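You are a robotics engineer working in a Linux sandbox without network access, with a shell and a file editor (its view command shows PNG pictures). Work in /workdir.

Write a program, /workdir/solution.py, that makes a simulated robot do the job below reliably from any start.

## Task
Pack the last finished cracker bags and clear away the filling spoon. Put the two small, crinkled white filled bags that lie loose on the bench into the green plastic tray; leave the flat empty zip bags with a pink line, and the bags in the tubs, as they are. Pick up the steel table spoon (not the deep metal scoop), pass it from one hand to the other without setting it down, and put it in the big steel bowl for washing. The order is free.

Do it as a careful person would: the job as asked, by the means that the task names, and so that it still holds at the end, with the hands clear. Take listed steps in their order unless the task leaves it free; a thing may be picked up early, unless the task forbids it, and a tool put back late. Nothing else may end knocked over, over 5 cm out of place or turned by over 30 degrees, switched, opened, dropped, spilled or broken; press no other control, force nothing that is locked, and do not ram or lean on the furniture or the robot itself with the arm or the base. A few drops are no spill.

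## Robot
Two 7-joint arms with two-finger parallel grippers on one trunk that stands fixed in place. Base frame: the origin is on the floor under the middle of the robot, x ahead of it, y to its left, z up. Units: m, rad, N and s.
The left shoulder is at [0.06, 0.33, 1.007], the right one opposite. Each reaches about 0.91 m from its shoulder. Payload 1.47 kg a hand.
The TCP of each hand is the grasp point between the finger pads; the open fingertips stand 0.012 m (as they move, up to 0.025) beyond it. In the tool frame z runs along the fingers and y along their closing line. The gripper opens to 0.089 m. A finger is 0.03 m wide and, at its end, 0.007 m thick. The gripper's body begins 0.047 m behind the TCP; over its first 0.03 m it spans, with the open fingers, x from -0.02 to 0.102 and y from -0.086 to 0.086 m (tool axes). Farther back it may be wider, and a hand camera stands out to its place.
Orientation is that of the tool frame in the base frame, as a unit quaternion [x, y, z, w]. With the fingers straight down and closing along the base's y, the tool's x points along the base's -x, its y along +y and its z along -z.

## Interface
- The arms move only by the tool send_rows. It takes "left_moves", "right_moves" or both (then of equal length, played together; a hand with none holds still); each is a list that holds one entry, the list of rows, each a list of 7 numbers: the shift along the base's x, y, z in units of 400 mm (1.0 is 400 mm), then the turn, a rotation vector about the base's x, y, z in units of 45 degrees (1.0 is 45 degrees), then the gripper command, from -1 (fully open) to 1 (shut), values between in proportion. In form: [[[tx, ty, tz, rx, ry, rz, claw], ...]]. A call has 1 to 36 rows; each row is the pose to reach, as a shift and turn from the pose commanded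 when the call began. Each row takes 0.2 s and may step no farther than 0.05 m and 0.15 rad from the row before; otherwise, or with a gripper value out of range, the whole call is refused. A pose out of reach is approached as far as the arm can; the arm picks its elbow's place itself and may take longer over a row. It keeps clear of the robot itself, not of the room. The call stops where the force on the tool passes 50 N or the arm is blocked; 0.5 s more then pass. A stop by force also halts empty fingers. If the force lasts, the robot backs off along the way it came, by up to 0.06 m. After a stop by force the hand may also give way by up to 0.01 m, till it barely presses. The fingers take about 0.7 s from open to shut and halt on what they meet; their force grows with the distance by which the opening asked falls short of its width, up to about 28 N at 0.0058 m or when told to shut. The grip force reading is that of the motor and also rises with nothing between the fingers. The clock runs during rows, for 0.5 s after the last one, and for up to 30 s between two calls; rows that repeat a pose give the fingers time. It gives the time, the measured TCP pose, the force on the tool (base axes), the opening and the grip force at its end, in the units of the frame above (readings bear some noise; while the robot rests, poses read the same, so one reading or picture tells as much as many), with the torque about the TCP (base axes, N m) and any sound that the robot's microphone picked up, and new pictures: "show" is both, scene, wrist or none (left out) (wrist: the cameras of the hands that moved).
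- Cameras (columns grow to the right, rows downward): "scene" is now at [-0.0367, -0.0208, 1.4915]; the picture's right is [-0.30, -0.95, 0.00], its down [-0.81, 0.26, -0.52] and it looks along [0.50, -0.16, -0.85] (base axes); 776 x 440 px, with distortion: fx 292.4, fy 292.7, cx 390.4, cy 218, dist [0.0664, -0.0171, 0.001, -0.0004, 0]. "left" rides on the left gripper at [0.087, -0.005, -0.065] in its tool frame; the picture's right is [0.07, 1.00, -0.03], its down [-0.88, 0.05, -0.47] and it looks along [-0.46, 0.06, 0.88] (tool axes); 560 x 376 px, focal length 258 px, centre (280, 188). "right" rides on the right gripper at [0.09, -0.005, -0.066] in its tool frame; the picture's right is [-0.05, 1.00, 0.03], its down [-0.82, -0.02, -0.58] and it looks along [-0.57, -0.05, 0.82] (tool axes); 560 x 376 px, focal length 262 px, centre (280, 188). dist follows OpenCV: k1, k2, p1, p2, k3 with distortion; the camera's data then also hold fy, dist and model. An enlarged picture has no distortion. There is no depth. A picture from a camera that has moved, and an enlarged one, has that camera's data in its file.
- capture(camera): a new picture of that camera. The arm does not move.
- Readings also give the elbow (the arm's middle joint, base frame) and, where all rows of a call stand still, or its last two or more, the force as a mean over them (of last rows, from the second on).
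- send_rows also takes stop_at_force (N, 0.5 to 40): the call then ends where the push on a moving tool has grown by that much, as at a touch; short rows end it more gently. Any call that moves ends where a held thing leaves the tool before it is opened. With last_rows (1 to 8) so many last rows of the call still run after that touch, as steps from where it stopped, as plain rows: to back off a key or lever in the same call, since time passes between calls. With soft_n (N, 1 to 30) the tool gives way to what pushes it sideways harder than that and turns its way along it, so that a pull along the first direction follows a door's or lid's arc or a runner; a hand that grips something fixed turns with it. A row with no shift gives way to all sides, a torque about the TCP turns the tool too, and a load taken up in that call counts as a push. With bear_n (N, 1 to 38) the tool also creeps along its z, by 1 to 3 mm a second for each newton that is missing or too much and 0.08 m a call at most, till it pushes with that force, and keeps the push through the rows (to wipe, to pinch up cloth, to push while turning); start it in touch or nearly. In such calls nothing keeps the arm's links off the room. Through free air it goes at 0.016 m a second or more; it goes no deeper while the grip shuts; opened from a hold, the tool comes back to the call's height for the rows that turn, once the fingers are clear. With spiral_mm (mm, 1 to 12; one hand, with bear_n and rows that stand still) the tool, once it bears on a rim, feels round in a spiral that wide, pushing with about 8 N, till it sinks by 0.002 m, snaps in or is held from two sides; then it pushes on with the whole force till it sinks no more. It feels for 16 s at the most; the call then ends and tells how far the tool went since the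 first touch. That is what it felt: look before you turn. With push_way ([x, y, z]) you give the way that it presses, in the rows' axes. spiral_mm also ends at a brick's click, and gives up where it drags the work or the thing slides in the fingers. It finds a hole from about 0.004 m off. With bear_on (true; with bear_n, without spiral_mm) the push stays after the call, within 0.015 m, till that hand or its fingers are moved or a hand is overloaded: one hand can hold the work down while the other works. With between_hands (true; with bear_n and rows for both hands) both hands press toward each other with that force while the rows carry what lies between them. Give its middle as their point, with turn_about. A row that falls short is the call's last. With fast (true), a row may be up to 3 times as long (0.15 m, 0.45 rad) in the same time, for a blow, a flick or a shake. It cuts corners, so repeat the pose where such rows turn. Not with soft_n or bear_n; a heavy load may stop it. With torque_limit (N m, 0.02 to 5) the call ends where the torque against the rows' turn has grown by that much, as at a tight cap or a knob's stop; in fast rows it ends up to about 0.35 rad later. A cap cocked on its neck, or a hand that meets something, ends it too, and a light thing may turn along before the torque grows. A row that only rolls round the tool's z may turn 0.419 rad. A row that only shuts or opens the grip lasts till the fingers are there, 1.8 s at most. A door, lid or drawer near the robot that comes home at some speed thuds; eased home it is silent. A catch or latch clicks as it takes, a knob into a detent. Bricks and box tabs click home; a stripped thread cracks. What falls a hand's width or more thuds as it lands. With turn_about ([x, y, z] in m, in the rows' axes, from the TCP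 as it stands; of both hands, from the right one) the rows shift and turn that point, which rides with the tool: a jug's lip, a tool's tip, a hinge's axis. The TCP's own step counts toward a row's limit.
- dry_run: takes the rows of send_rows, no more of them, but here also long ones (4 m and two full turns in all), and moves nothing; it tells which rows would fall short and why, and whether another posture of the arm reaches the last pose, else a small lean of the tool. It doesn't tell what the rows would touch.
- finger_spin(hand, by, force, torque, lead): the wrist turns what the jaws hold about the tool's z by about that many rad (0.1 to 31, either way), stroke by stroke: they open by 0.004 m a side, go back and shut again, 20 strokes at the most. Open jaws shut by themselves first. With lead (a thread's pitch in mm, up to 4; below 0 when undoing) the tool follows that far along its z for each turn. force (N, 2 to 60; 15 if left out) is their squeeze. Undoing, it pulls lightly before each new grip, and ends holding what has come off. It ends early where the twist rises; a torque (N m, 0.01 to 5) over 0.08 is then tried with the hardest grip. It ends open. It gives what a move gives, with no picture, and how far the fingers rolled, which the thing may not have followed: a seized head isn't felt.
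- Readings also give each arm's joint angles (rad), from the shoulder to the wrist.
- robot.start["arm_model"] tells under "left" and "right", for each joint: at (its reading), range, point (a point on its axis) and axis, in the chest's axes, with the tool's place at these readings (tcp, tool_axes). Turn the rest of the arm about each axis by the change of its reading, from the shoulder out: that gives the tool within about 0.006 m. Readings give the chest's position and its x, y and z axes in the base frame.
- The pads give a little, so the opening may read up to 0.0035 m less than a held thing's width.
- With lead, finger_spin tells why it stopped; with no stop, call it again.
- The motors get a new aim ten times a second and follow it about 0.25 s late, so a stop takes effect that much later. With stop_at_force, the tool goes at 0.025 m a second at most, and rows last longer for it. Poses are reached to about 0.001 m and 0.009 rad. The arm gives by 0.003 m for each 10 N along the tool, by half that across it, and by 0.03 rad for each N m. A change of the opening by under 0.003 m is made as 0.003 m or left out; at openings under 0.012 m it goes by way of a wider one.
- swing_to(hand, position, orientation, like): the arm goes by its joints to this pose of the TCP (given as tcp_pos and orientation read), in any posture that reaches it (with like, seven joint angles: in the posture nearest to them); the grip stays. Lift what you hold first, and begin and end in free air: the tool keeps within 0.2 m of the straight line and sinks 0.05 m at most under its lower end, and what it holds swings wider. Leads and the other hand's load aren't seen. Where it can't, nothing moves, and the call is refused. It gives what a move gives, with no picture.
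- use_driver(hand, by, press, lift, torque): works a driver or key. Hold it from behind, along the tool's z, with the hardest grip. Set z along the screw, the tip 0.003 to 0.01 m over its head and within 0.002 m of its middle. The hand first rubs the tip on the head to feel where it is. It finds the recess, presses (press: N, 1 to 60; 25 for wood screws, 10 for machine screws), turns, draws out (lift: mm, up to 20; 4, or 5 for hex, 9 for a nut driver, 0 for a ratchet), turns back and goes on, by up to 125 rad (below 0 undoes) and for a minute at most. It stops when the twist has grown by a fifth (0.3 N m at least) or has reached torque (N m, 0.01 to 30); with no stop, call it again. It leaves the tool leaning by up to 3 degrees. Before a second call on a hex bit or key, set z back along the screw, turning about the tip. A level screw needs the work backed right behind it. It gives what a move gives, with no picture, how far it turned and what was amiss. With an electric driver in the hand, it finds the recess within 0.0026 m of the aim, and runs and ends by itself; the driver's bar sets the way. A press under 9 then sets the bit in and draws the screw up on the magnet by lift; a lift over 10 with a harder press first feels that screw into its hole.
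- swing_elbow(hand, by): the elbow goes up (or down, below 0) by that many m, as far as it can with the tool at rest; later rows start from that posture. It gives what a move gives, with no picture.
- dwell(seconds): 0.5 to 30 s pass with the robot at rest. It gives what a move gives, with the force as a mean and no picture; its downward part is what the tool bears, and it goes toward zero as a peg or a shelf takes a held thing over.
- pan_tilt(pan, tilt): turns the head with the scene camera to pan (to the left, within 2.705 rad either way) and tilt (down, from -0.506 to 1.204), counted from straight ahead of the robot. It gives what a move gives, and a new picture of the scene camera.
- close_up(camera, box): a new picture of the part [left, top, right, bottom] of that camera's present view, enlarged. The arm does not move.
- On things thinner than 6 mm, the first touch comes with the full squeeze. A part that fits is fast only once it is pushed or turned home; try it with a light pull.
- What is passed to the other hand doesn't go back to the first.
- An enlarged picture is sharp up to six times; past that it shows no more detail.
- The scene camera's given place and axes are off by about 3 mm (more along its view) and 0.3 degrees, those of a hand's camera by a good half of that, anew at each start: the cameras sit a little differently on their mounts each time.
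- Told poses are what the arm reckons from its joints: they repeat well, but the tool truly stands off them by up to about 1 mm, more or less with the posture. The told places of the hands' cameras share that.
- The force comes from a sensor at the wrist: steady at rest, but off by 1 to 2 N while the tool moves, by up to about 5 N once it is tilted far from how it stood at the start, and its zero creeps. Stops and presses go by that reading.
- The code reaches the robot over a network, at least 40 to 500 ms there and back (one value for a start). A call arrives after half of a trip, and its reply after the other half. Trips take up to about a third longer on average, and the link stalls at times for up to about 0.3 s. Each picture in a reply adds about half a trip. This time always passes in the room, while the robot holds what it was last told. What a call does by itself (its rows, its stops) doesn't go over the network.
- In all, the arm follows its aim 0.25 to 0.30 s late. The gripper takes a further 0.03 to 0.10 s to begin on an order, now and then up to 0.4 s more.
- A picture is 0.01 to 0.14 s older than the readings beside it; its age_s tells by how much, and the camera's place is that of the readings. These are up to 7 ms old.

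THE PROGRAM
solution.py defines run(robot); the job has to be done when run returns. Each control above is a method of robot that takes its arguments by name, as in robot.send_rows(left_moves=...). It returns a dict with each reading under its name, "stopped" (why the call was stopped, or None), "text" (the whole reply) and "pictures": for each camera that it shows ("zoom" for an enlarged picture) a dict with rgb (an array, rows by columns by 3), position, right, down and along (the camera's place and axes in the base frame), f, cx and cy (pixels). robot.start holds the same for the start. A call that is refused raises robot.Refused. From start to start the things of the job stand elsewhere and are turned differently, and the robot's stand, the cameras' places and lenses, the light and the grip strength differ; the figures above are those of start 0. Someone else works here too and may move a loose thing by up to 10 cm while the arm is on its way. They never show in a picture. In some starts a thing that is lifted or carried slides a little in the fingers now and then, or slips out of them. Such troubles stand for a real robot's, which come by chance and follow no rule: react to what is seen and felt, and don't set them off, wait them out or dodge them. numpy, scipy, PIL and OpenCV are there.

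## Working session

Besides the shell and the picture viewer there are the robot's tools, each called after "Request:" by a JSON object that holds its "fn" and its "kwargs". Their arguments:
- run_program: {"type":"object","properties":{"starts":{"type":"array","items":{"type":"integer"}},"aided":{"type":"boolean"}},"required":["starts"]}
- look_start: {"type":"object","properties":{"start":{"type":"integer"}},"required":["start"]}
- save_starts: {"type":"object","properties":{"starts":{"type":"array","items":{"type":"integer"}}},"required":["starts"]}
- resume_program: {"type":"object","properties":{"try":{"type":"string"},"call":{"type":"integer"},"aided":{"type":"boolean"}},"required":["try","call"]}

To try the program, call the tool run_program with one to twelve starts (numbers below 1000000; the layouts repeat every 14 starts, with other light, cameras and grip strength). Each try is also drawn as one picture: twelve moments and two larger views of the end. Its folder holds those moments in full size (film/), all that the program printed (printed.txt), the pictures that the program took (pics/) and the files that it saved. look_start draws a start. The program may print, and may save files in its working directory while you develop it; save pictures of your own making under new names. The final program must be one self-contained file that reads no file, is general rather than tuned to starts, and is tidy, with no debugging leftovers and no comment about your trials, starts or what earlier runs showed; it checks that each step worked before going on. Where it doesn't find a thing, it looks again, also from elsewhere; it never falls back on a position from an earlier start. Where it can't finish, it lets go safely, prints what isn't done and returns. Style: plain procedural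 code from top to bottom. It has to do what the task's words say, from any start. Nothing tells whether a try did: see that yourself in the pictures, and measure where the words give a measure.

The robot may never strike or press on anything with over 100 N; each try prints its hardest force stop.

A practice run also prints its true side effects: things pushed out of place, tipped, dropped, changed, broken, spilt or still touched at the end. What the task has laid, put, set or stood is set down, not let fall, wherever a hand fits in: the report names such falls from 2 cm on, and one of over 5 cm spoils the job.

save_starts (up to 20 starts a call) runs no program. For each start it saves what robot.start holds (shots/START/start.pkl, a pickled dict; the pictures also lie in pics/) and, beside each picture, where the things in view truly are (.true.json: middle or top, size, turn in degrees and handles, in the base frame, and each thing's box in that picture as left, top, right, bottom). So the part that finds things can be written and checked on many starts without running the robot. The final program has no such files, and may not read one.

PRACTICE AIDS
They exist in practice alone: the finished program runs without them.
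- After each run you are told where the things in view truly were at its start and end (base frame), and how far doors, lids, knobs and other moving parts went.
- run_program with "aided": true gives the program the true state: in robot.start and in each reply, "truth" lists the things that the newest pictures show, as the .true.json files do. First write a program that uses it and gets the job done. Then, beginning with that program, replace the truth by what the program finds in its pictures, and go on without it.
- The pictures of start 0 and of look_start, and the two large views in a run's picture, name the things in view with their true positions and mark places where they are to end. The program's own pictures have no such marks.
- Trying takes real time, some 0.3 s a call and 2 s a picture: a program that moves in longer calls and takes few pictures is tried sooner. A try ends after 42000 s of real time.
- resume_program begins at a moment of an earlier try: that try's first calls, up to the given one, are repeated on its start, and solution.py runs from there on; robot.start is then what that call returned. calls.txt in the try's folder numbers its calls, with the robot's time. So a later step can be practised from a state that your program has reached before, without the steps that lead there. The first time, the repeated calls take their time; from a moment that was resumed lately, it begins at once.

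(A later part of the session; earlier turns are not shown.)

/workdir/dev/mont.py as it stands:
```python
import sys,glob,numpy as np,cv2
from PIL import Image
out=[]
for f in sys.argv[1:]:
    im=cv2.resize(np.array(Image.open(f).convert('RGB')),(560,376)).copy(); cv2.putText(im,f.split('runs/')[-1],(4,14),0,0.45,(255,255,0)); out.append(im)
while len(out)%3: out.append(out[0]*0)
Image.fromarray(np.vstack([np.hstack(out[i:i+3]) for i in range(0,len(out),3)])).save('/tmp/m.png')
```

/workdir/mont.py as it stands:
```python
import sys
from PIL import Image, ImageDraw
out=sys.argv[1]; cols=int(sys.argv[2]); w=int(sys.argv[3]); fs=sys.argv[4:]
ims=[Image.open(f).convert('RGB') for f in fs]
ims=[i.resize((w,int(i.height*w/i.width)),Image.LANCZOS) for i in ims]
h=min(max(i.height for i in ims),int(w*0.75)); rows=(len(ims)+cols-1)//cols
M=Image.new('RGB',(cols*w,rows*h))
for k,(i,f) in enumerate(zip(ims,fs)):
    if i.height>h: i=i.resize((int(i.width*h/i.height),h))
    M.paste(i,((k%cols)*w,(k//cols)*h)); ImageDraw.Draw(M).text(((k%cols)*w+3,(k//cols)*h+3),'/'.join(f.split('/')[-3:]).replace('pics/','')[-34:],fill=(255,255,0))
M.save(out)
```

View /workdir/runs/035_start90009/film.png

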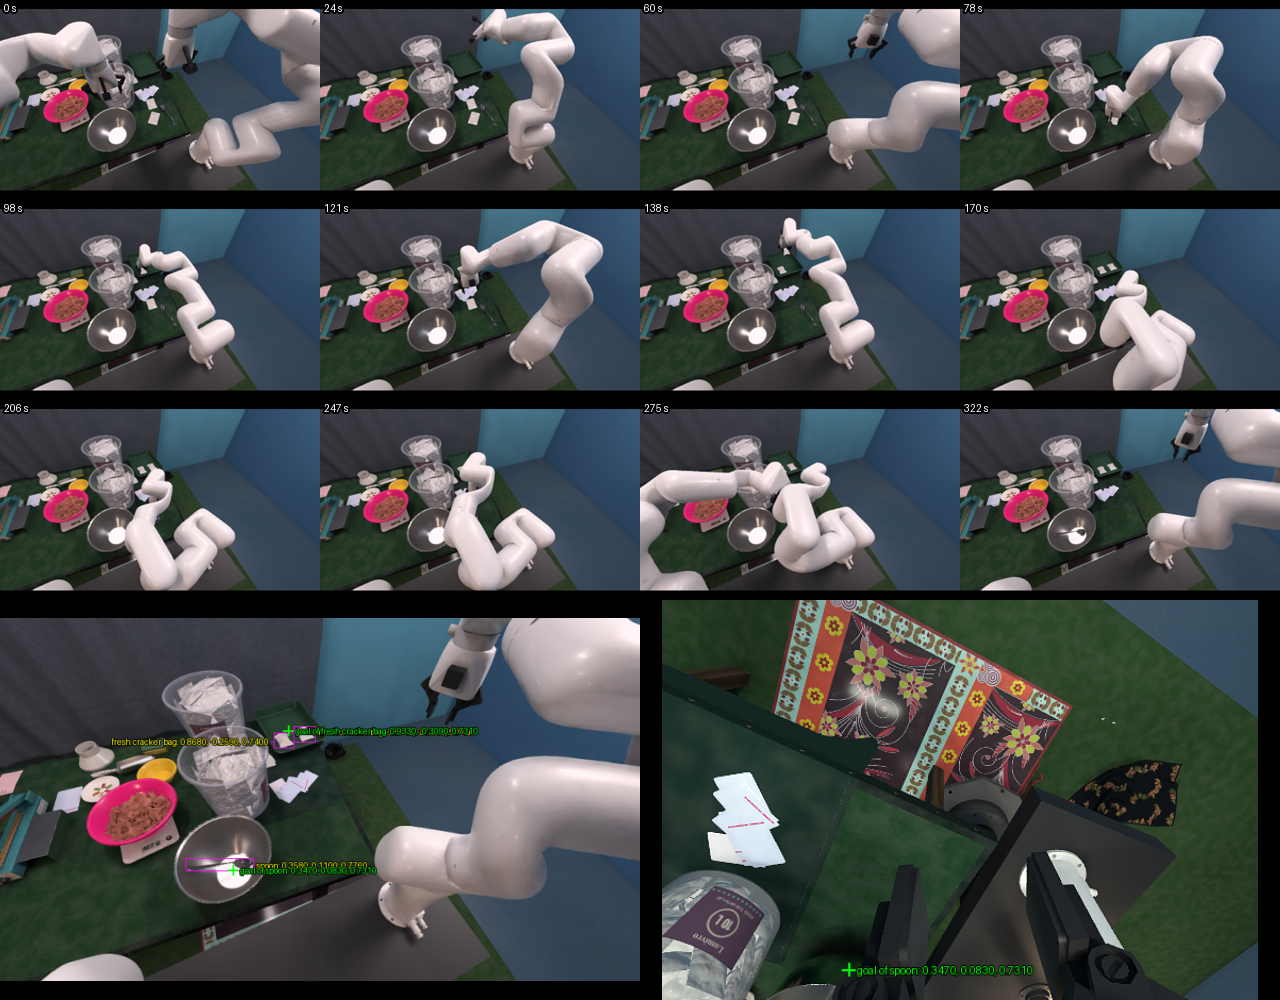

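Request:
{"fn": "run_program", "kwargs": {"starts": [90018,90019,90020,90021,90022,90023,90024,90025,90026,90027,90028,90029]}}

```text
start 90018: the program ran to its end; ended at 263 s after 92 calls; force stops 0; side effects: none; picture: runs/036_start90018/film.png
truly, at the start (base frame, m): fresh cracker bag middle [0.388, 0.01, 0.723], turned 46.0 degrees; green tray top [0.862, -0.097, 0.717], turned 3.0 degrees; fresh cracker bag middle [0.512, -0.024, 0.723], turned 93.0 degrees; spoon middle [0.345, -0.147, 0.722], turned 168.0 degrees; mixing bowl top [0.332, 0.218, 0.717], turned 2.0 degrees; mixed cracker bag middle [0.513, 0.167, 0.879], turned -73.0 degrees; mixed cracker bag middle [0.528, 0.235, 0.902], turned -106.0 degrees; mixed cracker bag middle [0.574, 0.146, 0.911], turned 158.0 degrees; mixed cracker bag middle [0.57, 0.178, 0.902], turned -87.0 degrees; mixed cracker bag middle [0.571, 0.237, 0.907], turned -168.0 degrees; mixed cracker bag middle [0.54, 0.205, 0.853], turned -75.0 degrees; mixed cracker bag middle [0.579, 0.185, 0.882], turned 156.0 degrees; mixed cracker bag middle [0.521, 0.228, 0.845], turned -120.0 degrees; mixed cracker bag middle [0.563, 0.109, 0.866], turned -37.0 degrees; mixed cracker bag middle [0.622, 0.161, 0.9], turned 7.0 degrees; steel mixing bowl middle [0.332, 0.218, 0.776], turned 2.0 degrees
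truly, at the end (base frame, m): fresh cracker bag middle [0.775, -0.143, 0.726]; green tray top [0.862, -0.097, 0.717], turned 3.0 degrees; fresh cracker bag middle [0.774, -0.053, 0.726]; spoon middle [0.345, 0.241, 0.762], turned -117.0 degrees; mixing bowl top [0.332, 0.217, 0.717], turned 3.0 degrees; kitchen scale tare button middle [0.468, 0.467, 0.733], slid to -0.0 (shut 0.0, open 0.002); mixed cracker bag middle [0.528, 0.235, 0.902], turned -106.0 degrees; pink bowl middle [0.584, 0.478, 0.774], turned -19.0 degrees; mixed cracker bag middle [0.594, 0.283, 0.88], turned -163.0 degrees; mixed cracker bag middle [0.571, 0.237, 0.907], turned -168.0 degrees
truly, parts that move: kitchen scale tare button slides from 0 (shut) to 2 (open) mm: -0 at the start, -0 to -0 on the way, -0 at the end

start 90019: the program ran to its end; ended at 234 s after 94 calls; force stops 0; side effects: none; picture: runs/036_start90019/film.png
truly, at the start (base frame, m): fresh cracker bag middle [0.656, 0.099, 0.723], turned -76.0 degrees; green tray top [0.928, -0.373, 0.717], turned 142.0 degrees; fresh cracker bag middle [0.719, 0.0, 0.723], turned 43.0 degrees; spoon middle [0.51, 0.068, 0.722], turned -46.0 degrees
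truly, at the end (base frame, m): fresh cracker bag middle [0.85, -0.378, 0.726]; green tray top [0.928, -0.373, 0.717], turned 142.0 degrees; fresh cracker bag middle [0.904, -0.306, 0.726]; spoon middle [0.79, 0.311, 0.763], turned -40.0 degrees

start 90020: the program ran to its end; ended at 252 s after 92 calls; force stops 0; side effects: none; picture: runs/036_start90020/film.png
truly, at the start (base frame, m): fresh cracker bag middle [0.439, -0.039, 0.733], turned 15.0 degrees; green tray top [0.894, -0.175, 0.727], turned -1.0 degrees; fresh cracker bag middle [0.545, -0.049, 0.733], turned -91.0 degrees; spoon middle [0.428, -0.177, 0.732], turned -13.0 degrees; mixing bowl top [0.393, 0.162, 0.727], turned -13.0 degrees; mixed cracker bag middle [0.569, 0.117, 0.888], turned -78.0 degrees; mixed cracker bag middle [0.589, 0.184, 0.911], turned -111.0 degrees; mixed cracker bag middle [0.627, 0.092, 0.92], turned 153.0 degrees; mixed cracker bag middle [0.626, 0.124, 0.911], turned -92.0 degrees; mixed cracker bag middle [0.632, 0.182, 0.917], turned -172.0 degrees; steel mixing bowl middle [0.393, 0.162, 0.785], turned -13.0 degrees; mixed cracker bag middle [0.598, 0.153, 0.863], turned -80.0 degrees; mixed cracker bag middle [0.581, 0.177, 0.854], turned -124.0 degrees; mixed cracker bag middle [0.635, 0.13, 0.892], turned 151.0 degrees; mixed cracker bag middle [0.613, 0.055, 0.876], turned -41.0 degrees; mixed cracker bag middle [0.58, 0.104, 0.823], turned -85.0 degrees
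truly, at the end (base frame, m): fresh cracker bag middle [0.801, -0.223, 0.735]; green tray top [0.894, -0.175, 0.727], turned -1.0 degrees; fresh cracker bag middle [0.837, -0.123, 0.736]; spoon middle [0.375, 0.145, 0.771], turned 46.0 degrees; mixing bowl top [0.394, 0.163, 0.727], turned -14.0 degrees

start 90021: the program ran to its end; ended at 261 s after 96 calls; force stops 0; side effects: none; picture: runs/036_start90021/film.png
truly, at the start (base frame, m): fresh cracker bag middle [0.568, 0.039, 0.726], turned 59.0 degrees; green tray top [0.89, -0.47, 0.72], turned -36.0 degrees; fresh cracker bag middle [0.615, -0.069, 0.726], turned 119.0 degrees; spoon middle [0.43, -0.023, 0.725], turned 145.0 degrees; mixing bowl top [0.719, 0.224, 0.72], turned -59.0 degrees
truly, at the end (base frame, m): fresh cracker bag middle [0.869, -0.402, 0.729]; green tray top [0.89, -0.47, 0.72], turned -36.0 degrees; fresh cracker bag middle [0.789, -0.461, 0.729]; spoon middle [0.705, 0.247, 0.764], turned -59.0 degrees; mixing bowl top [0.719, 0.224, 0.72], turned -59.0 degrees

start 90022: the program ran to its end; ended at 254 s after 99 calls; force stops 0; side effects: none; picture: runs/036_start90022/film.png
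truly, at the start (base frame, m): fresh cracker bag middle [0.489, 0.04, 0.724], turned 5.0 degrees; green tray top [0.932, -0.165, 0.718], turned 0.0 degrees; fresh cracker bag middle [0.535, -0.133, 0.724], turned 37.0 degrees; spoon middle [0.362, -0.06, 0.723], turned -118.0 degrees; mixing bowl top [0.404, 0.254, 0.718], turned 177.0 degrees; mixed cracker bag middle [0.62, 0.187, 0.902], turned -110.0 degrees; mixed cracker bag middle [0.601, 0.12, 0.88], turned -76.0 degrees; mixed cracker bag middle [0.66, 0.096, 0.911], turned 154.0 degrees; mixed cracker bag middle [0.658, 0.128, 0.902], turned -90.0 degrees; mixed cracker bag middle [0.647, 0.059, 0.867], turned -40.0 degrees; mixed cracker bag middle [0.662, 0.186, 0.908], turned -171.0 degrees; steel mixing bowl middle [0.404, 0.254, 0.776], turned 177.0 degrees; mixed cracker bag middle [0.612, 0.18, 0.845], turned -123.0 degrees; mixed cracker bag middle [0.63, 0.156, 0.854], turned -79.0 degrees; mixed cracker bag middle [0.711, 0.047, 0.894], turned 60.0 degrees; mixed cracker bag middle [0.668, 0.133, 0.883], turned 152.0 degrees
truly, at the end (base frame, m): fresh cracker bag middle [0.846, -0.121, 0.726]; green tray top [0.932, -0.165, 0.718], turned 0.0 degrees; fresh cracker bag middle [0.842, -0.217, 0.727]; spoon middle [0.401, 0.272, 0.762], turned -84.0 degrees; mixing bowl top [0.405, 0.251, 0.718], turned 177.0 degrees
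truly, parts that move: kitchen scale tare button slides from 0 (shut) to 2 (open) mm: -0 at the start, -0 to -0 on the way, -0 at the end

start 90023: the program ran to its end; ended at 284 s after 114 calls; force stops 0; side effects: none; picture: runs/036_start90023/film.png
truly, at the start (base frame, m): fresh cracker bag middle [0.364, -0.172, 0.737], turned 52.0 degrees; green tray top [0.933, -0.309, 0.731], turned -177.0 degrees; fresh cracker bag middle [0.483, -0.198, 0.737], turned 85.0 degrees; spoon middle [0.352, -0.273, 0.736], turned 9.0 degrees; mixing bowl top [0.347, 0.083, 0.731], turned 99.0 degrees; mixed cracker bag middle [0.536, 0.056, 0.915], turned -115.0 degrees; mixed cracker bag middle [0.568, -0.038, 0.924], turned 150.0 degrees; mixed cracker bag middle [0.511, -0.009, 0.893], turned -81.0 degrees; mixed cracker bag middle [0.569, -0.006, 0.915], turned -95.0 degrees; mixed cracker bag middle [0.578, 0.051, 0.921], turned -176.0 degrees; mixed cracker bag middle [0.579, -0.001, 0.896], turned 148.0 degrees; mixed cracker bag middle [0.543, 0.024, 0.867], turned -83.0 degrees; mixed cracker bag middle [0.527, 0.05, 0.858], turned -128.0 degrees; mixed cracker bag middle [0.618, -0.031, 0.914], turned -1.0 degrees; mixed cracker bag middle [0.552, -0.074, 0.88], turned -45.0 degrees; mixed cracker bag middle [0.661, 0.024, 0.939], turned -6.0 degrees
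truly, at the end (base frame, m): fresh cracker bag middle [0.873, -0.266, 0.739]; green tray top [0.933, -0.309, 0.731], turned -177.0 degrees; fresh cracker bag middle [0.848, -0.369, 0.74]; spoon middle [0.355, 0.105, 0.778], turned -90.0 degrees; mixing bowl top [0.348, 0.084, 0.731], turned 100.0 degrees
truly, parts that move: kitchen scale tare button slides from 0 (shut) to 2 (open) mm: -0 at the start, -0 to -0 on the way, -0 at the end
Trouble: the left hand has no clear way to the spoon.

start 90024: the program ran to its end; ended at 260 s after 91 calls; force stops 0; side effects: none; picture: runs/036_start90024/film.png
truly, at the start (base frame, m): fresh cracker bag middle [0.338, -0.017, 0.733], turned -60.0 degrees; green tray top [0.911, -0.127, 0.727], turned -5.0 degrees; fresh cracker bag middle [0.558, -0.033, 0.733], turned 89.0 degrees; spoon middle [0.42, -0.106, 0.732], turned -180.0 degrees; mixing bowl top [0.393, 0.199, 0.727], turned 4.0 degrees; mixed cracker bag middle [0.593, 0.224, 0.911], turned -111.0 degrees; mixed cracker bag middle [0.573, 0.157, 0.888], turned -77.0 degrees; mixed cracker bag middle [0.631, 0.164, 0.911], turned -91.0 degrees; mixed cracker bag middle [0.631, 0.132, 0.92], turned 154.0 degrees; mixed cracker bag middle [0.635, 0.222, 0.917], turned -172.0 degrees; mixed cracker bag middle [0.585, 0.217, 0.854], turned -124.0 degrees; mixed cracker bag middle [0.602, 0.193, 0.863], turned -79.0 degrees; steel mixing bowl middle [0.393, 0.199, 0.785], turned 4.0 degrees; mixed cracker bag middle [0.64, 0.17, 0.892], turned 152.0 degrees; mixed cracker bag middle [0.618, 0.096, 0.876], turned -41.0 degrees; mixed cracker bag middle [0.625, 0.177, 0.843], turned 177.0 degrees
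truly, at the end (base frame, m): fresh cracker bag middle [0.854, -0.166, 0.735]; green tray top [0.911, -0.127, 0.727], turned -5.0 degrees; fresh cracker bag middle [0.826, -0.079, 0.736]; spoon middle [0.406, 0.223, 0.771], turned -116.0 degrees; mixing bowl top [0.393, 0.199, 0.727], turned 4.0 degrees; kitchen scale tare button middle [0.509, 0.499, 0.742], slid to -0.0 (shut 0.0, open 0.002); pink bowl middle [0.625, 0.498, 0.783], turned -25.0 degrees
truly, parts that move: kitchen scale tare button slides from 0 (shut) to 2 (open) mm: -0 at the start, -0 to -0 on the way, -0 at the end

start 90025: the program ran to its end; ended at 310 s after 111 calls; force stops 0; side effects: none; picture: runs/036_start90025/film.png
truly, at the start (base frame, m): fresh cracker bag middle [0.368, -0.048, 0.726], turned 135.0 degrees; green tray top [0.893, -0.125, 0.72], turned 0.0 degrees; fresh cracker bag middle [0.524, -0.03, 0.726], turned 90.0 degrees; spoon middle [0.392, -0.13, 0.725], turned 11.0 degrees; mixing bowl top [0.36, 0.207, 0.72], turned -5.0 degrees; mixed cracker bag middle [0.536, 0.161, 0.881], turned -76.0 degrees; mixed cracker bag middle [0.554, 0.228, 0.904], turned -109.0 degrees; mixed cracker bag middle [0.595, 0.137, 0.913], turned 155.0 degrees; mixed cracker bag middle [0.593, 0.169, 0.904], turned -90.0 degrees; mixed cracker bag middle [0.597, 0.227, 0.91], turned -170.0 degrees; mixed cracker bag middle [0.564, 0.197, 0.856], turned -78.0 degrees; mixed cracker bag middle [0.546, 0.221, 0.847], turned -122.0 degrees; mixed cracker bag middle [0.582, 0.1, 0.869], turned -40.0 degrees; mixed cracker bag middle [0.602, 0.175, 0.885], turned 153.0 degrees; steel mixing bowl middle [0.36, 0.207, 0.778], turned -5.0 degrees; mixed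 cracker bag middle [0.548, 0.148, 0.816], turned -83.0 degrees
truly, at the end (base frame, m): fresh cracker bag middle [0.804, -0.177, 0.728]; green tray top [0.893, -0.125, 0.72], turned 0.0 degrees; fresh cracker bag middle [0.834, -0.075, 0.728]; spoon middle [0.368, 0.225, 0.766], turned -93.0 degrees; mixing bowl top [0.361, 0.205, 0.72], turned -6.0 degrees; mixed cracker bag middle [0.554, 0.228, 0.904], turned -109.0 degrees; pink bowl middle [0.611, 0.535, 0.776], turned 60.0 degrees; mixed cracker bag middle [0.597, 0.227, 0.91], turned -170.0 degrees
Trouble: the right hand's move ended early (stopped in row 8 (right hand): the held thing left the tool; the commanded pose is now the measured one).

start 90026: the program ran to its end; ended at 275 s after 120 calls; force stops 0; side effects: none; picture: runs/036_start90026/film.png
truly, at the start (base frame, m): fresh cracker bag middle [0.417, -0.203, 0.721], turned 17.0 degrees; green tray top [0.907, -0.269, 0.715], turned 176.0 degrees; fresh cracker bag middle [0.53, -0.255, 0.721], turned -90.0 degrees; spoon middle [0.33, -0.133, 0.72], turned -91.0 degrees; mixing bowl top [0.426, 0.15, 0.715], turned -7.0 degrees; mixed cracker bag middle [0.591, 0.055, 0.877], turned -83.0 degrees; mixed cracker bag middle [0.618, 0.12, 0.9], turned -117.0 degrees; mixed cracker bag middle [0.647, 0.024, 0.909], turned 147.0 degrees; steel mixing bowl middle [0.426, 0.15, 0.774], turned -7.0 degrees; mixed cracker bag middle [0.649, 0.056, 0.899], turned -97.0 degrees; mixed cracker bag middle [0.66, 0.113, 0.905], turned -178.0 degrees; mixed cracker bag middle [0.624, 0.088, 0.851], turned -85.0 degrees; mixed cracker bag middle [0.629, -0.011, 0.864], turned -47.0 degrees; mixed cracker bag middle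 [0.609, 0.114, 0.842], turned -130.0 degrees; mixed cracker bag middle [0.659, 0.061, 0.88], turned 145.0 degrees
truly, at the end (base frame, m): fresh cracker bag middle [0.855, -0.217, 0.724]; green tray top [0.907, -0.269, 0.715], turned 176.0 degrees; fresh cracker bag middle [0.821, -0.311, 0.724]; spoon middle [0.443, 0.17, 0.76], turned -125.0 degrees; mixing bowl top [0.425, 0.149, 0.715], turned -7.0 degrees
truly, parts that move: kitchen scale tare button slides from 0 (shut) to 2 (open) mm: -0 at the start, -0 to -0 on the way, -0 at the end
Trouble: the right hand's move ended early (stopped in row 5 (right hand): the held thing left the tool; the commanded pose is now the measured one).
Trouble: the right hand doesn't have the spoon by its neck.

start 90027: the program ran to its end; ended at 298 s after 98 calls; force stops 0; side effects: none; picture: runs/036_start90027/film.png
truly, at the start (base frame, m): fresh cracker bag middle [0.487, 0.094, 0.721], turned 61.0 degrees; green tray top [0.885, -0.372, 0.715], turned -34.0 degrees; fresh cracker bag middle [0.611, 0.022, 0.721], turned -127.0 degrees; spoon middle [0.445, 0.01, 0.72], turned -24.0 degrees; mixing bowl top [0.653, 0.285, 0.715], turned -38.0 degrees
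truly, at the end (base frame, m): fresh cracker bag middle [0.803, -0.379, 0.724]; green tray top [0.885, -0.372, 0.715], turned -34.0 degrees; fresh cracker bag middle [0.86, -0.296, 0.724]; spoon middle [0.649, 0.304, 0.76], turned -77.0 degrees; mixing bowl top [0.653, 0.284, 0.715], turned -38.0 degrees
truly, parts that move: kitchen scale tare button slides from 0 (shut) to 2 (open) mm: -0 at the start, -0 to -0 on the way, -0 at the end

start 90028: the program ran to its end; ended at 267 s after 95 calls; force stops 0; side effects: none; picture: runs/036_start90028/film.png
truly, at the start (base frame, m): fresh cracker bag middle [0.446, 0.128, 0.735], turned 64.0 degrees; green tray top [0.799, -0.337, 0.729], turned -40.0 degrees; fresh cracker bag middle [0.514, -0.15, 0.735], turned 143.0 degrees; spoon middle [0.354, 0.008, 0.734], turned 117.0 degrees; mixing bowl top [0.65, 0.266, 0.729], turned -42.0 degrees; mixed cracker bag middle [0.766, -0.032, 0.905], turned 20.0 degrees; mixed cracker bag middle [0.723, 0.018, 0.878], turned -80.0 degrees; mixed cracker bag middle [0.757, 0.038, 0.922], turned 114.0 degrees; mixed cracker bag middle [0.777, -0.05, 0.865], turned 158.0 degrees; empty zip bag middle [0.66, -0.168, 0.725], its own corners [[0.627, -0.214, 0.726], [0.688, -0.217, 0.726], [0.693, -0.125, 0.726], [0.632, -0.122, 0.725]], 100% lying open; empty zip bag middle [0.665, -0.151, 0.727], its own corners [[0.641, -0.203, 0.726], [0.703, -0.193, 0.727], [0.689, -0.102, 0.727], [0.628, -0.112, 0.725]], 100% lying open; mixed cracker bag middle [0.727, 0.094, 0.89], turned -116.0 degrees; empty zip bag middle [0.676, -0.136, 0.727], its own corners [[0.731, -0.148, 0.727], [0.71, -0.09, 0.728], [0.624, -0.122, 0.726], [0.645, -0.18, 0.728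]], 100% lying open; mixed cracker bag middle [0.732, 0.006, 0.827], turned -64.0 degrees; empty zip bag middle [0.682, -0.093, 0.728], its own corners [[0.717, -0.049, 0.728], [0.656, -0.043, 0.727], [0.647, -0.135, 0.728], [0.708, -0.14, 0.729]], 100% lying open; mixed cracker bag middle [0.802, 0.015, 0.911], turned -37.0 degrees
truly, at the end (base frame, m): fresh cracker bag middle [0.758, -0.242, 0.738]; green tray top [0.799, -0.337, 0.729], turned -40.0 degrees; fresh cracker bag middle [0.765, -0.379, 0.737]; spoon middle [0.647, 0.272, 0.773], turned -59.0 degrees; mixing bowl top [0.651, 0.264, 0.729], turned -41.0 degrees

start 90029: the program ran to its end; ended at 276 s after 108 calls; force stops 1, the hardest at 50 N; side effects: none; picture: runs/036_start90029/film.png
truly, at the start (base frame, m): fresh cracker bag middle [0.382, -0.052, 0.721], turned 66.0 degrees; green tray top [0.878, -0.164, 0.715], turned 3.0 degrees; fresh cracker bag middle [0.528, -0.058, 0.721], turned -88.0 degrees; spoon middle [0.394, -0.193, 0.72], turned -14.0 degrees; mixing bowl top [0.355, 0.149, 0.715], turned -8.0 degrees; mixed cracker bag middle [0.55, 0.173, 0.899], turned -107.0 degrees; mixed cracker bag middle [0.534, 0.105, 0.877], turned -74.0 degrees; mixed cracker bag middle [0.591, 0.116, 0.899], turned -88.0 degrees; mixed cracker bag middle [0.592, 0.173, 0.905], turned -168.0 degrees; mixed cracker bag middle [0.594, 0.083, 0.909], turned 157.0 degrees; mixed cracker bag middle [0.542, 0.166, 0.842], turned -120.0 degrees; mixed cracker bag middle [0.561, 0.142, 0.851], turned -76.0 degrees; mixed cracker bag middle [0.6, 0.122, 0.88], turned 155.0 degrees; steel mixing bowl middle [0.355, 0.149, 0.774], turned -8.0 degrees; mixed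 cracker bag middle [0.582, 0.046, 0.864], turned -37.0 degrees; mixed cracker bag middle [0.647, 0.038, 0.891], turned 63.0 degrees
truly, at the end (base frame, m): fresh cracker bag middle [0.821, -0.213, 0.724]; green tray top [0.878, -0.164, 0.715], turned 3.0 degrees; fresh cracker bag middle [0.787, -0.12, 0.724]; spoon middle [0.335, 0.132, 0.76], turned 37.0 degrees; mixing bowl top [0.356, 0.149, 0.715], turned -8.0 degrees
Trouble: the spoon is not in the right hand after lifting.
```

```bash
cd /workdir/runs/036_start90029 && ls; ls pics | tr '\n' ' '; echo; sed -n 55,108p calls.txt | tr '\n' ';'; cat printed.txt; cat ../../dev/p9_log.py
```

```text
calls.txt
film
film.png
pics
printed.txt
solution.py
000_left.json 000_left.png 000_right.json 000_right.png 000_scene.json 000_scene.png 004_right.json 004_right.png 007_right.json 007_right.png 012_left.json 012_left.png 018_right.json 018_right.png 022_right.json 022_right.png 024_right.json 024_right.png 030_right.json 030_right.png 033_right.json 033_right.png 036_right.json 036_right.png 047_right.json 047_right.png 049_right.json 049_right.png 053_right.json 053_right.png 055_right.json 055_right.png 060_right.json 060_right.png 064_right.json 064_right.png 066_right.json 066_right.png 076_right.json 076_right.png 080_right.json 080_right.png 084_right.json 084_right.png 086_right.json 086_right.png 092_right.json 092_right.png 099_right.json 099_right.png 102_right.json 102_right.png 104_right.json 104_right.png 110_right.json 110_right.png 115_right.json 115_right.png 127_left.json 127_left.png 133_left.json 133_left.png 
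55 155.4 s send_rows;56 157.8 s send_rows;57 159.1 s send_rows;58 161.8 s send_rows;59 161.9 s capture;60 168.3 s send_rows;61 170.1 s swing_to;62 170.2 s capture;63 173.8 s send_rows;64 177.8 s send_rows;65 178.0 s capture;66 180.9 s send_rows;67 181.0 s capture;68 183.7 s send_rows;69 187.0 s send_rows;70 187.8 s send_rows;71 188.9 s send_rows;72 189.0 s capture;73 191.3 s send_rows;74 193.2 s send_rows;75 194.6 s send_rows;76 196.3 s send_rows;77 198.2 s send_rows;78 198.4 s capture;79 201.5 s send_rows;80 204.4 s send_rows;81 204.5 s capture;82 207.3 s send_rows;83 207.4 s capture;84 210.0 s send_rows;85 213.3 s send_rows;86 214.1 s send_rows;87 215.6 s send_rows;88 215.7 s capture;89 218.6 s send_rows;90 220.1 s send_rows;91 223.3 s send_rows;92 223.4 s capture;93 231.3 s send_rows;94 232.8 s swing_to;95 236.3 s send_rows;96 237.8 s send_rows;97 239.0 s send_rows;98 240.9 s send_rows;99 244.4 s send_rows;100 246.1 s swing_to;101 253.6 s send_rows;102 253.7 s capture;103 256.6 s send_rows;104 264.9 s send_rows;105 266.1 s send_rows;106 270.6 s send_rows;107 270.7 s capture;108 276.4 s send_rows;Trouble: the spoon is not in the right hand after lifting.


# ======== development logging (not part of the final program)
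import time as _time, traceback as _tb, sys as _sys
_N = [0]
import builtins as _bi
def print(*a):
    with open('log.txt', 'a') as _h: _bi.print(*a, file=_h)
    if not str(a[0]).startswith(' '): _bi.print(f"#{_N[0]}", *a)
def _f(x, n=3): return np.round(np.asarray(x, float), n).tolist()
_TRUTH = {}
def _truth(reply):
    for t in reply.get("truth") or []:
        if t['name'] not in ('small clear tub', 'fresh cracker bag', 'spoon', 'green tray', 'mixing bowl', 'steel mixing bowl') or t['name'] == 'steel mixing bowl' and not t.get('tilt'): continue
        s = f"{t['name']} {t.get('centre', t.get('top'))} yaw {t.get('yaw')} tilt {t.get('tilt')}"
        if s not in _TRUTH:
            _TRUTH[s] = 1; print("        TRUTH", s)
_command = command
def command(job, name, **arguments):
    _before = dict(job['now'])
    try: reply = _command(job, name, **arguments)
    except Exception as e: print('REFUSED', name, str(e)[:300]); raise
    _N[0] += 1
    who = "<".join(fr.name for fr in _tb.extract_stack()[-2:-9:-1] if fr.name not in ('wrapped', 'play', 'slide', 'follow', 'run', '<module>', '<listcomp>', 'keep_trying'))[:60]
    hands = [h for h in HANDS if h + "_moves" in arguments]
    s = f"  #{_N[0]} t={job['now']['time']:.1f} {name} {arguments.get('camera', '')} [{who}]"
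    if name == 'swing_to': h = arguments['hand']; s += f" {h} like {_f(arguments['like'], 1)} elbow {_before[h + '_elbow'][2]} -> {job['now'][h + '_elbow'][2]} tcp moved {_f(np.subtract(job['now'][h + '_tcp_pos'], _before[h + '_tcp_pos']), 4)} q {_f(_before[h + '_joint angles'], 1)} -> {_f(joints_of(job, h), 1)} dt {job['now']['time'] - _before['time']:.1f}"
    for h in hands:
        n = job['now']; s += f" {h[0].upper()} rows {len(arguments[h + '_moves'][0])} p{_f(n[h + '_tcp_pos'], 4)} w{n[h + '_width']} g{n[h + '_grasp_force']} F{n[h + '_contact_force']} q7 {n[h + '_joint angles'][6]} room {joint_room(job['arms'][h], joints_of(job, h)):.2f} gap {clearance(job, h, joints_of(job, h)[None], into_bowl=True)[0]:.3f}"
    if reply.get("stopped"): s += " STOP " + reply["stopped"][:160]
    for k in reply:
        if 'sound' in k or 'heard' in k: s += f" {k}={reply[k]}"
    print(s); _truth(reply)
    return reply
def _wrap(name, show):
    fn = globals()[name]
    def wrapped(*a, **k):
        t0 = _time.process_time(); r = fn(*a, **k)
        print(f"      {name} ({_time.process_time() - t0:.1f}s):", show(r, a)); return r
    globals()[name] = wrapped
_hits = lambda r, a: [(_f(h['place'][:2]), round(float(np.degrees(h['yaw']))), round(h['score'], 2)) for h in r]
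_thing = lambda r, a: r and {k: (_f(v) if v is not None and not isinstance(v, str) else v) for k, v in r.items()}
_wrap('find_loose', lambda r, a: (a[1], _hits(r, a))); _wrap('new_edges_in_bowl', lambda r, a: round(r, 5)); _wrap('find_bowl', _thing); _wrap('find_tray', _thing)
_wrap('find_tubs', lambda r, a: [_thing(t, a) for t in r]); _wrap('fit_spoon_in_fingers', lambda r, a: (round(r[0], 2), 'sag', round(float(np.degrees(np.arcsin(r[1][1][2, 0])))), 'pinch', _f(r[1][0] + 0.012 * r[1][1][:, 2])))
_wrap('white_in_fingers', lambda r, a: round(float(r), 2)); _wrap('lowest_fingertip', lambda r, a: round(r, 4)); _wrap('count_packed', lambda r, a: (r, len(a[0]['packed']))); _wrap('covered_in_tray', lambda r, a: round(len(r) / 634, 2))
_wrap('plan_handover', lambda r, a: (int(np.isfinite(r[-1]).sum()), round(r[-1].min(), 2)))
_wrap('fit_rim', lambda r, a: (round(r[0], 2), _f(r[1]), round(float(r[2]), 3)))
_run = run
def run(robot):
    _truth(robot.start); t0 = _time.process_time()
    try: _run(robot)
    except Exception as e: print(' ' + _tb.format_exc()); print('CRASH', repr(e)[:200])
    print("cpu", round(_time.process_time() - t0, 1))
import pickle as _pk, copy as _copy
_make_view = make_view
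def make_view(job, picture):
    state = {k: _copy.deepcopy(v) for k, v in job.items() if k not in ('robot', 'now')}
    state['now'] = {k: v for k, v in job['now'].items() if k not in ('pictures', 'arm_model')}
    who = [fr.name for fr in _tb.extract_stack()[-2:-9:-1]]
    cam = 'scene' if picture['rgb'].shape[1] > 700 else min(HANDS, key=lambda h: np.linalg.norm(pose_of(job, h)[0] - picture['position']))
    _pk.dump({'job': state, 'picture': {**picture, 'rgb': np.clip(picture['rgb'], 0, 255).round().astype(np.uint8)}, 'who': who, 'cam': cam}, open(f"v{_N[0]:03d}_{cam}.pkl", 'wb'))
    return _make_view(job, picture)
```

View /workdir/runs/036_start90029/film.png

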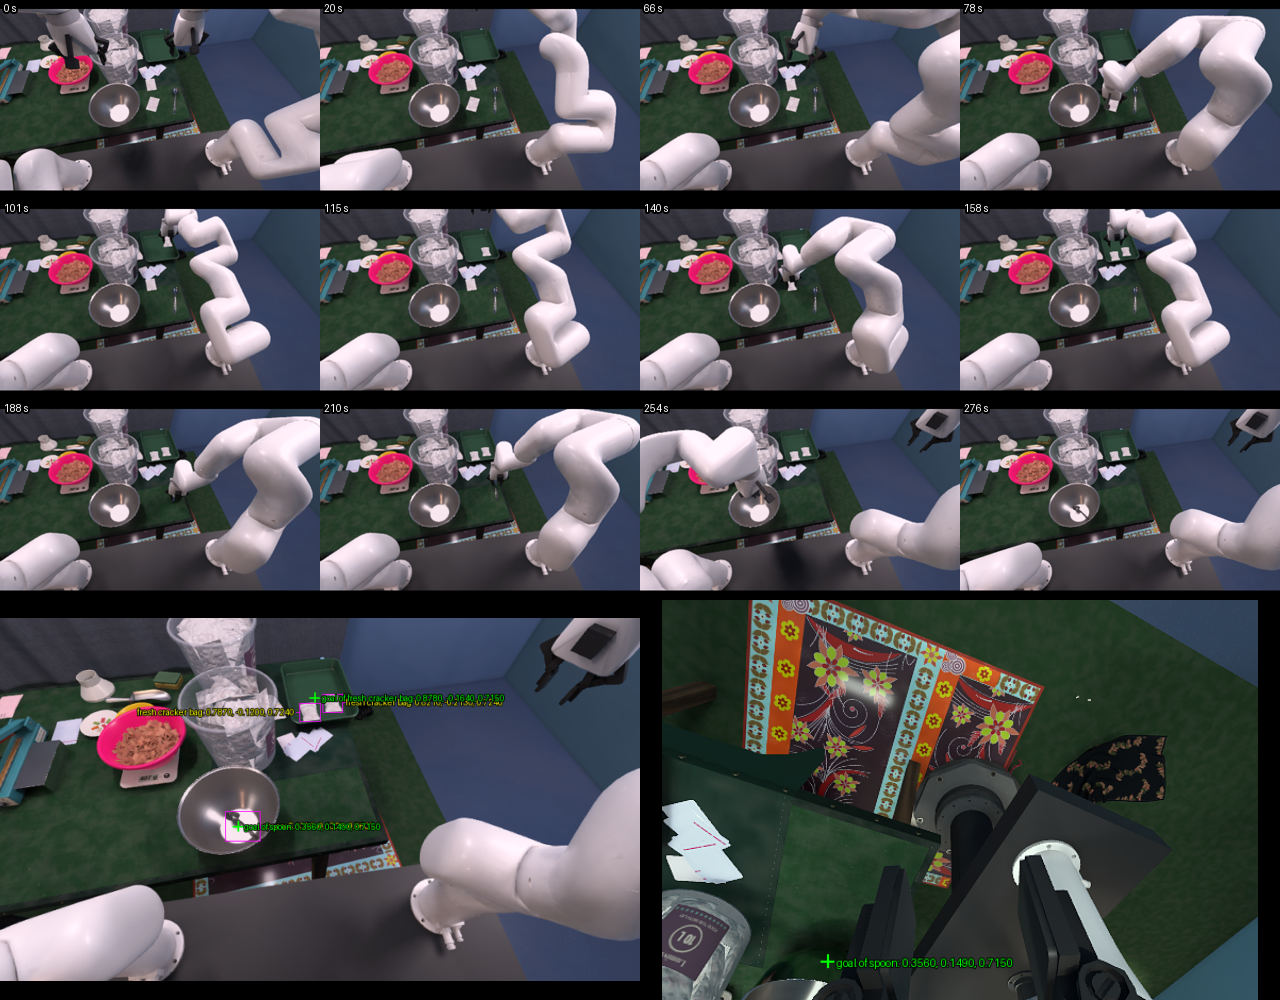

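```bash
cd /workdir/dev && python3 mont.py ../runs/036_start90029/pics/{084,086,092,099,104,110}_right.png
```

```text
(no output)
```

View /tmp/m.png

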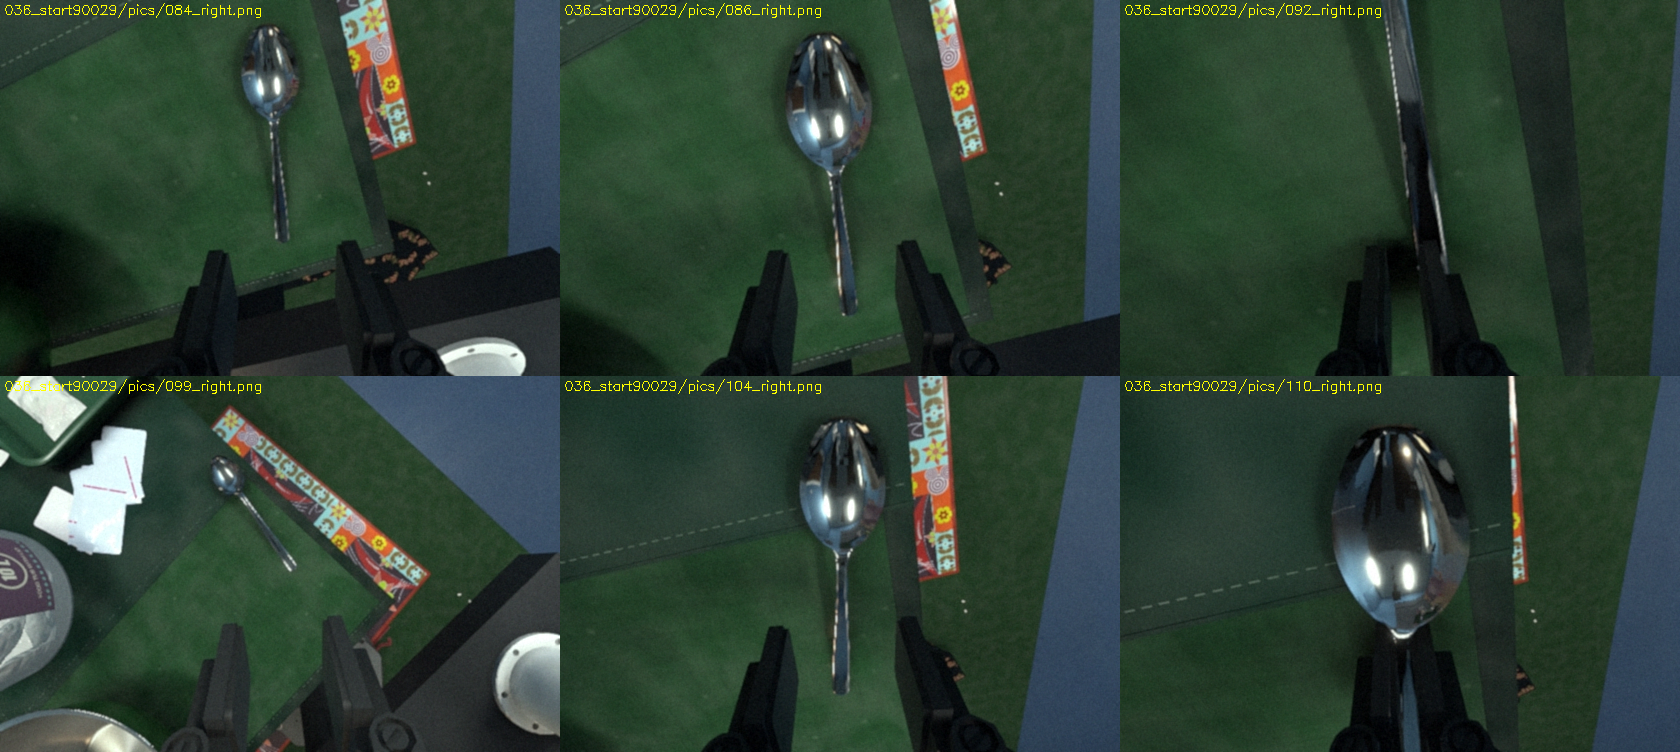

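```bash
cd /workdir/dev && cp ../solution.py bak/solution_036.py && for f in p1_head p2_arm p3_see p4_job; do cp $f.py bak/${f}_036.py; done && ./build.sh && cat seg.py vw.py edit.py mock2.py mockall.sh
```

```text
1484 lines
import sys,re
run=None
for a in sys.argv[1:]:
    if '_' in a: run=a; print('=====',a); continue
    lo,hi=map(int,a.split('-')); n=0
    for l in open(f'/workdir/runs/{run}/log.txt'):
        m=re.match(r'\s+#(\d+) ',l)
        if m: n=int(m.group(1))
        if lo<=n<=hi:
            l=re.sub(r'\[([a-z_]+)(<[a-z_]+)?[a-z_<]*\]',r'[\1\2]',l.strip()).replace('send_rows  ','').replace('move_straight<','ms<').replace(', ',',')
            l=re.sub(r' q7 \S+ room \S+','',l); l=re.sub(r'STOP stopped in (row \d+) \(\w+ hand\): the',r'STOP \1',l)
            print(l[:175])
import sys,glob,pickle,numpy as np,cv2
from PIL import Image
exec(open('/workdir/dev/clean.py').read())
def loadv(f):
    d=pickle.load(open(f,'rb')); job=d['job']; return job,make_view(job,d['picture']),d
def fn(spec):
    r,n=spec.split(':'); return glob.glob(f'/workdir/runs/{r}/v{int(n):03d}_*.pkl')[0]
if __name__=='__main__':
    out=[]; plain='-p' in sys.argv; run=None
    for a in sys.argv[1:]:
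        if a=='-p': continue
        if not a.isdigit(): run=a; continue
        job,v,d=loadv(fn(f'{run}:{a}'))
        im=v['rgb'] if plain else np.hstack([v['rgb'],(np.dstack([v['pink'],v['green'],v['white']])*255*(0.3+0.7*v['seen'][...,None])).astype(np.uint8)])
        im=cv2.resize(im,(560 if plain else 840,376 if plain else 282),interpolation=cv2.INTER_AREA).copy(); cv2.putText(im,f'{run}:{a}',(4,14),0,0.45,(255,255,0)); out.append(im)
    c=3 if plain else 2
    while len(out)%c: out.append(out[0]*0)
    Image.fromarray(np.vstack([np.hstack(out[i:i+c]) for i in range(0,len(out),c)])).save('/tmp/m.png')
def sub(fn,a,b):
    s=open(fn).read(); assert a in s,(fn,a); open(fn,'w').write(s.replace(a,b))
def between(fn,a,b,new):
    s=open(fn).read(); i=s.index(a); j=s.index(b,i) if b else len(s); open(fn,'w').write(s[:i]+new+s[j:])
import sys,time,traceback
from off import start,truth
exec(open('clean.py').read())
def f(x,n=3): return np.round(np.asarray(x,float),n).tolist()
class Mock:
    def __init__(s,st):
        s.start=st; s.now={k:v for k,v in st.items() if k!='pictures'}; s.arms={h:read_arm(st,h) for h in HANDS}; s.rows=0; s.mingap=9; s.job=None
    def reply(s,**k): return {**s.now,'stopped':None,'pictures':{c:{} for c in ('left','right','scene')},**k}
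    def capture(s,camera): return s.reply()
    def pan_tilt(s,pan,tilt): return s.reply()
    class Refused(Exception): pass
    def swing_to(s,hand,position,orientation,like):
        way=np.linspace(s.now[hand+'_joint angles'],like,12); P,R,_,_=forward(s.arms[hand],way)
        if V: print('        swing',f(way[-1]-way[0],1),'stray',f(P[6]-position),f(angle_between(R[6],R[0])))
        s.now[hand+'_joint angles']=np.array(like); return s.reply()
    def dwell(s,seconds): return s.reply()
    def send_rows(s,stop_at_force=None,**k):
        stopped=None
        for h in HANDS:
            if h+'_moves' not in k: continue
            rows=np.array(k[h+'_moves'][0]); assert 1<=len(rows)<=36; s.rows+=len(rows)
            p0=np.array(s.now[h+'_tcp_pos']); R0=Rotation.from_quat(s.now[h+'_orientation']).as_matrix(); q=np.array([s.now[h+'_joint angles']])
            pp,RR=p0,R0; w=(1-rows[-1,6])/2*0.089
            for r in rows:
                p=p0+0.4*r[:3]; R=Rotation.from_rotvec(r[3:6]*np.pi/4).as_matrix()@R0
                assert np.linalg.norm(p-pp)<=0.05 and angle_between(R,RR)<=0.15,(np.linalg.norm(p-pp),angle_between(R,RR))
                if stop_at_force and p[2]+fingertip(w)*R[2,2]-0.013*abs(R[2,0])<W['bench']: stopped='force'; break
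                q,ok=solve(s.arms[h],q,p[None],R[None],6)
                if np.linalg.norm(forward(s.arms[h],q)[0][0]-p)>0.004 or joint_room(s.arms[h],q)[0]<0: print('   !! unreachable',h,f(p),f(q[0],2))
                pp,RR=p,R
                g=clearance(s.job,h,q,into_bowl=True)[0]
                if g<s.mingap: s.mingap=g; s.where=[fr.name for fr in traceback.extract_stack()[-8:-2]]
            s.now[h+'_tcp_pos']=pp; s.now[h+'_orientation']=Rotation.from_matrix(RR).as_quat(); s.now[h+'_joint angles']=q[0]
            s.now[h+'_width']=max(w,0.01); s.now[h+'_grasp_force']=1.0
        return s.reply(stopped=stopped)
W={}
def make_view(job,p): return {'a':1}
def find_bowl(job,*a): return {'place':W['bowl'].copy(),'held by':None}
def find_tray(job,*a): return {'place':W['tray'].copy(),'size':np.array([0.345,0.244]),'yaw':W['trayyaw']}
def find_tubs(job,*a): return [dict(t,place=t['place'].copy()) for t in W['tubs']]
def find_loose(job,name,*a,**k): return W['bags'][:1] if name=='bag' else [W['spoon']]
def new_edges_in_bowl(*a): return 1
_pbt=plan_bowl_trip
def plan_bowl_trip(job,hand):
    r=_pbt(job,hand); print('  trip to',f(r[1]),'tcp',f(r[0][0][[0,120,400,680,-1]]),'turn',round(np.degrees(angle_between(r[0][1][0],r[0][1][-1]))),'q',f(r[0][2],2)); return r
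_touch=touch
def touch(job,hand,way,distance,force):
    if force==2.5: _touch(job,hand,way,distance-0.05-float(os.environ.get("EARLY",0)),force); return True
    return _touch(job,hand,way,distance,force)
def white_in_fingers(*a): return 1.0
import os
def look_at_neck_grip(job,hand,grip):
    if not os.environ.get('SAG'): return grip
    tool=hand_down(0,np.radians(float(os.environ['SAG']))); return np.array([NECK - 0.015, 0, 0.013]) - tool @ [-0.015, 0, 0.012],tool
def covered_in_tray(job,view): return W['white']
_place_bag=place_bag
def place_bag(job,hand):
    _place_bag(job,hand); W['bags'].pop(0); p,R=pose_of(job,hand); c=p+0.02*R[:,2]; c[2]=W['bench']
    a,b=every(np.arange(-0.045,0.046,0.003),np.arange(-0.0285,0.029,0.003)); yaw=np.arctan2(R[1,0],R[0,0])
    W['white']=np.vstack([W['white'],c+a[:,None]*level(yaw)+b[:,None]*level(yaw+np.pi/2)])
    print('  bag',hand,'tray local',f(in_tray_frame(job['tray'],c)[:2]),'yaw',round(np.degrees(yaw-job['tray']['yaw'])),'lean',round(np.degrees(np.arccos(min(1,-R[2,2])))))
_fb=feel_bench
def feel_bench(job,hand,position,turn):
    _fb(job,hand,position,turn); print('  grasp lean',round(np.degrees(np.arcsin(turn[2,0]))),'gap',f(clearance(job,hand,joints_of(job,hand)[None])[0]),'q6',f(joints_of(job,hand)[5],2))
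_hand_over=hand_over
_ph=plan_handover
def plan_handover(job,giver):
    t=time.time(); r=_ph(job,giver); i=r[-1].argmin(); print('  handover',giver,'n',np.isfinite(r[-1]).sum(),'cost',round(r[-1][i],2),'at',f(r[0][0][i]),'h',round(r[0][0][i][2]-job['bench'],3),'lean',round(np.degrees(r[2][i])),'giver z',f(r[0][1][i][:,2],2),'taker z',f(r[1][1][i][:,2],2),f'{time.time()-t:.1f}s'); return r
_set_grip=set_grip
def set_grip(job,hand,opening):
    if opening==SPOON_RELEASE:
        p,R=pose_of(job,hand); B=p+job['load'][hand][:,:3]@R.T-job['bowl']['place']
        print('  bowl',hand,'tool z',f(R[:,2],2),'spoon centre h',f(B[:,2].mean()),'ends',f(B[0]),f(B[-1]),'gap',f(clearance(job,hand,joints_of(job,hand)[None],opening=opening,into_bowl=True)))
    _set_grip(job,hand,opening)
_travel=travel
def travel(job,hand,positions,turns,cost,purpose,**k):
    try: i=_travel(job,hand,positions,turns,cost,purpose,**k)
    except Failed:
        i=np.argmin(cost); q,ok=posture(job['arms'][hand],positions[i][None],turns[i][None]); print('   FAIL',purpose,np.isfinite(cost).sum(),f(positions[i]),ok,f(q,2),f(clearance(job,hand,q)),'now',f(joints_of(job,hand),2),f(clearance(job,hand,joints_of(job,hand)[None]))); raise
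    if V: print('     ',hand,purpose,f(positions[i]),'z',f(turns[i][:,2],1),'q',f(joints_of(job,hand),1),'rank',int((np.asarray(cost)<cost[i]).sum()),'gap',f(clearance(job,hand,joints_of(job,hand)[None])))
    return i
exec(open('x_zip.py').read()); V=False
if V: sys.argv.remove('-v')
_nj=new_job
def new_job(robot): robot.job=_nj(robot); return robot.job
if '-l' in sys.argv:
    sys.argv.remove('-l'); _mv=make_view; exec(open('p9_log.py').read()); make_view=_mv
for s in map(int,sys.argv[1:]):
    st=start(s); T=truth(s); T=T+[t for t in truth(s%14) if t['name']=='spoon']
    tray=[t for t in T if t['name']=='green tray'][0]; b=tray['top'][2]-0.004
    bowl=([t['top'] for t in T if t['name']=='mixing bowl']+[{10:[0.441,0.982,0],13:[0.795,0.297,0]}.get(s%14)])[0]
    yaw=np.radians((tray['yaw']+90)%180-90); tr=np.array(tray['top'][:2]+[b]); F=spin(yaw)
    W.update(bench=b,bowl=np.array(bowl[:2]+[b]),tray=tr,trayyaw=yaw,white=np.zeros((0,3)),
      tubs=[{'place':tr+F@[-0.235,0.305,0],'radius':0.135,'rim':0.245},{'place':tr+F@[0.11,0.315,0],'radius':0.147,'rim':0.265}],
      bags=[{'place':np.array(t['centre'][:2]+[b]),'yaw':np.radians(t['yaw']+90),'score':1} for t in T if t['name']=='fresh cracker bag'],
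      spoon=[{'place':np.array(t['centre'][:2]+[b]),'yaw':np.radians(t['yaw']),'score':1} for t in T if t['name']=='spoon'][0])
    m=Mock(st); t0=time.time(); print('start',s)
    try: run(m)
    except Exception: traceback.print_exc()
    print('  rows',m.rows,'min gap',round(m.mingap,3),m.where,f'{time.time()-t0:.1f}s')
export OMP_NUM_THREADS=1 OPENBLAS_NUM_THREADS=1
(python mock.py 0 1 2 3 4 5 6 > /tmp/a.txt 2>&1 & python mock.py 7 8 9 10 11 12 13 > /tmp/b.txt 2>&1; wait); cat /tmp/a.txt /tmp/b.txt > /tmp/new.txt; grep -E "Error|Trouble|Not done" /tmp/new.txt | sort | uniq -c; grep handover /tmp/new.txt | cut -c18-120; python t23.py /tmp/old.txt /tmp/new.txt
```

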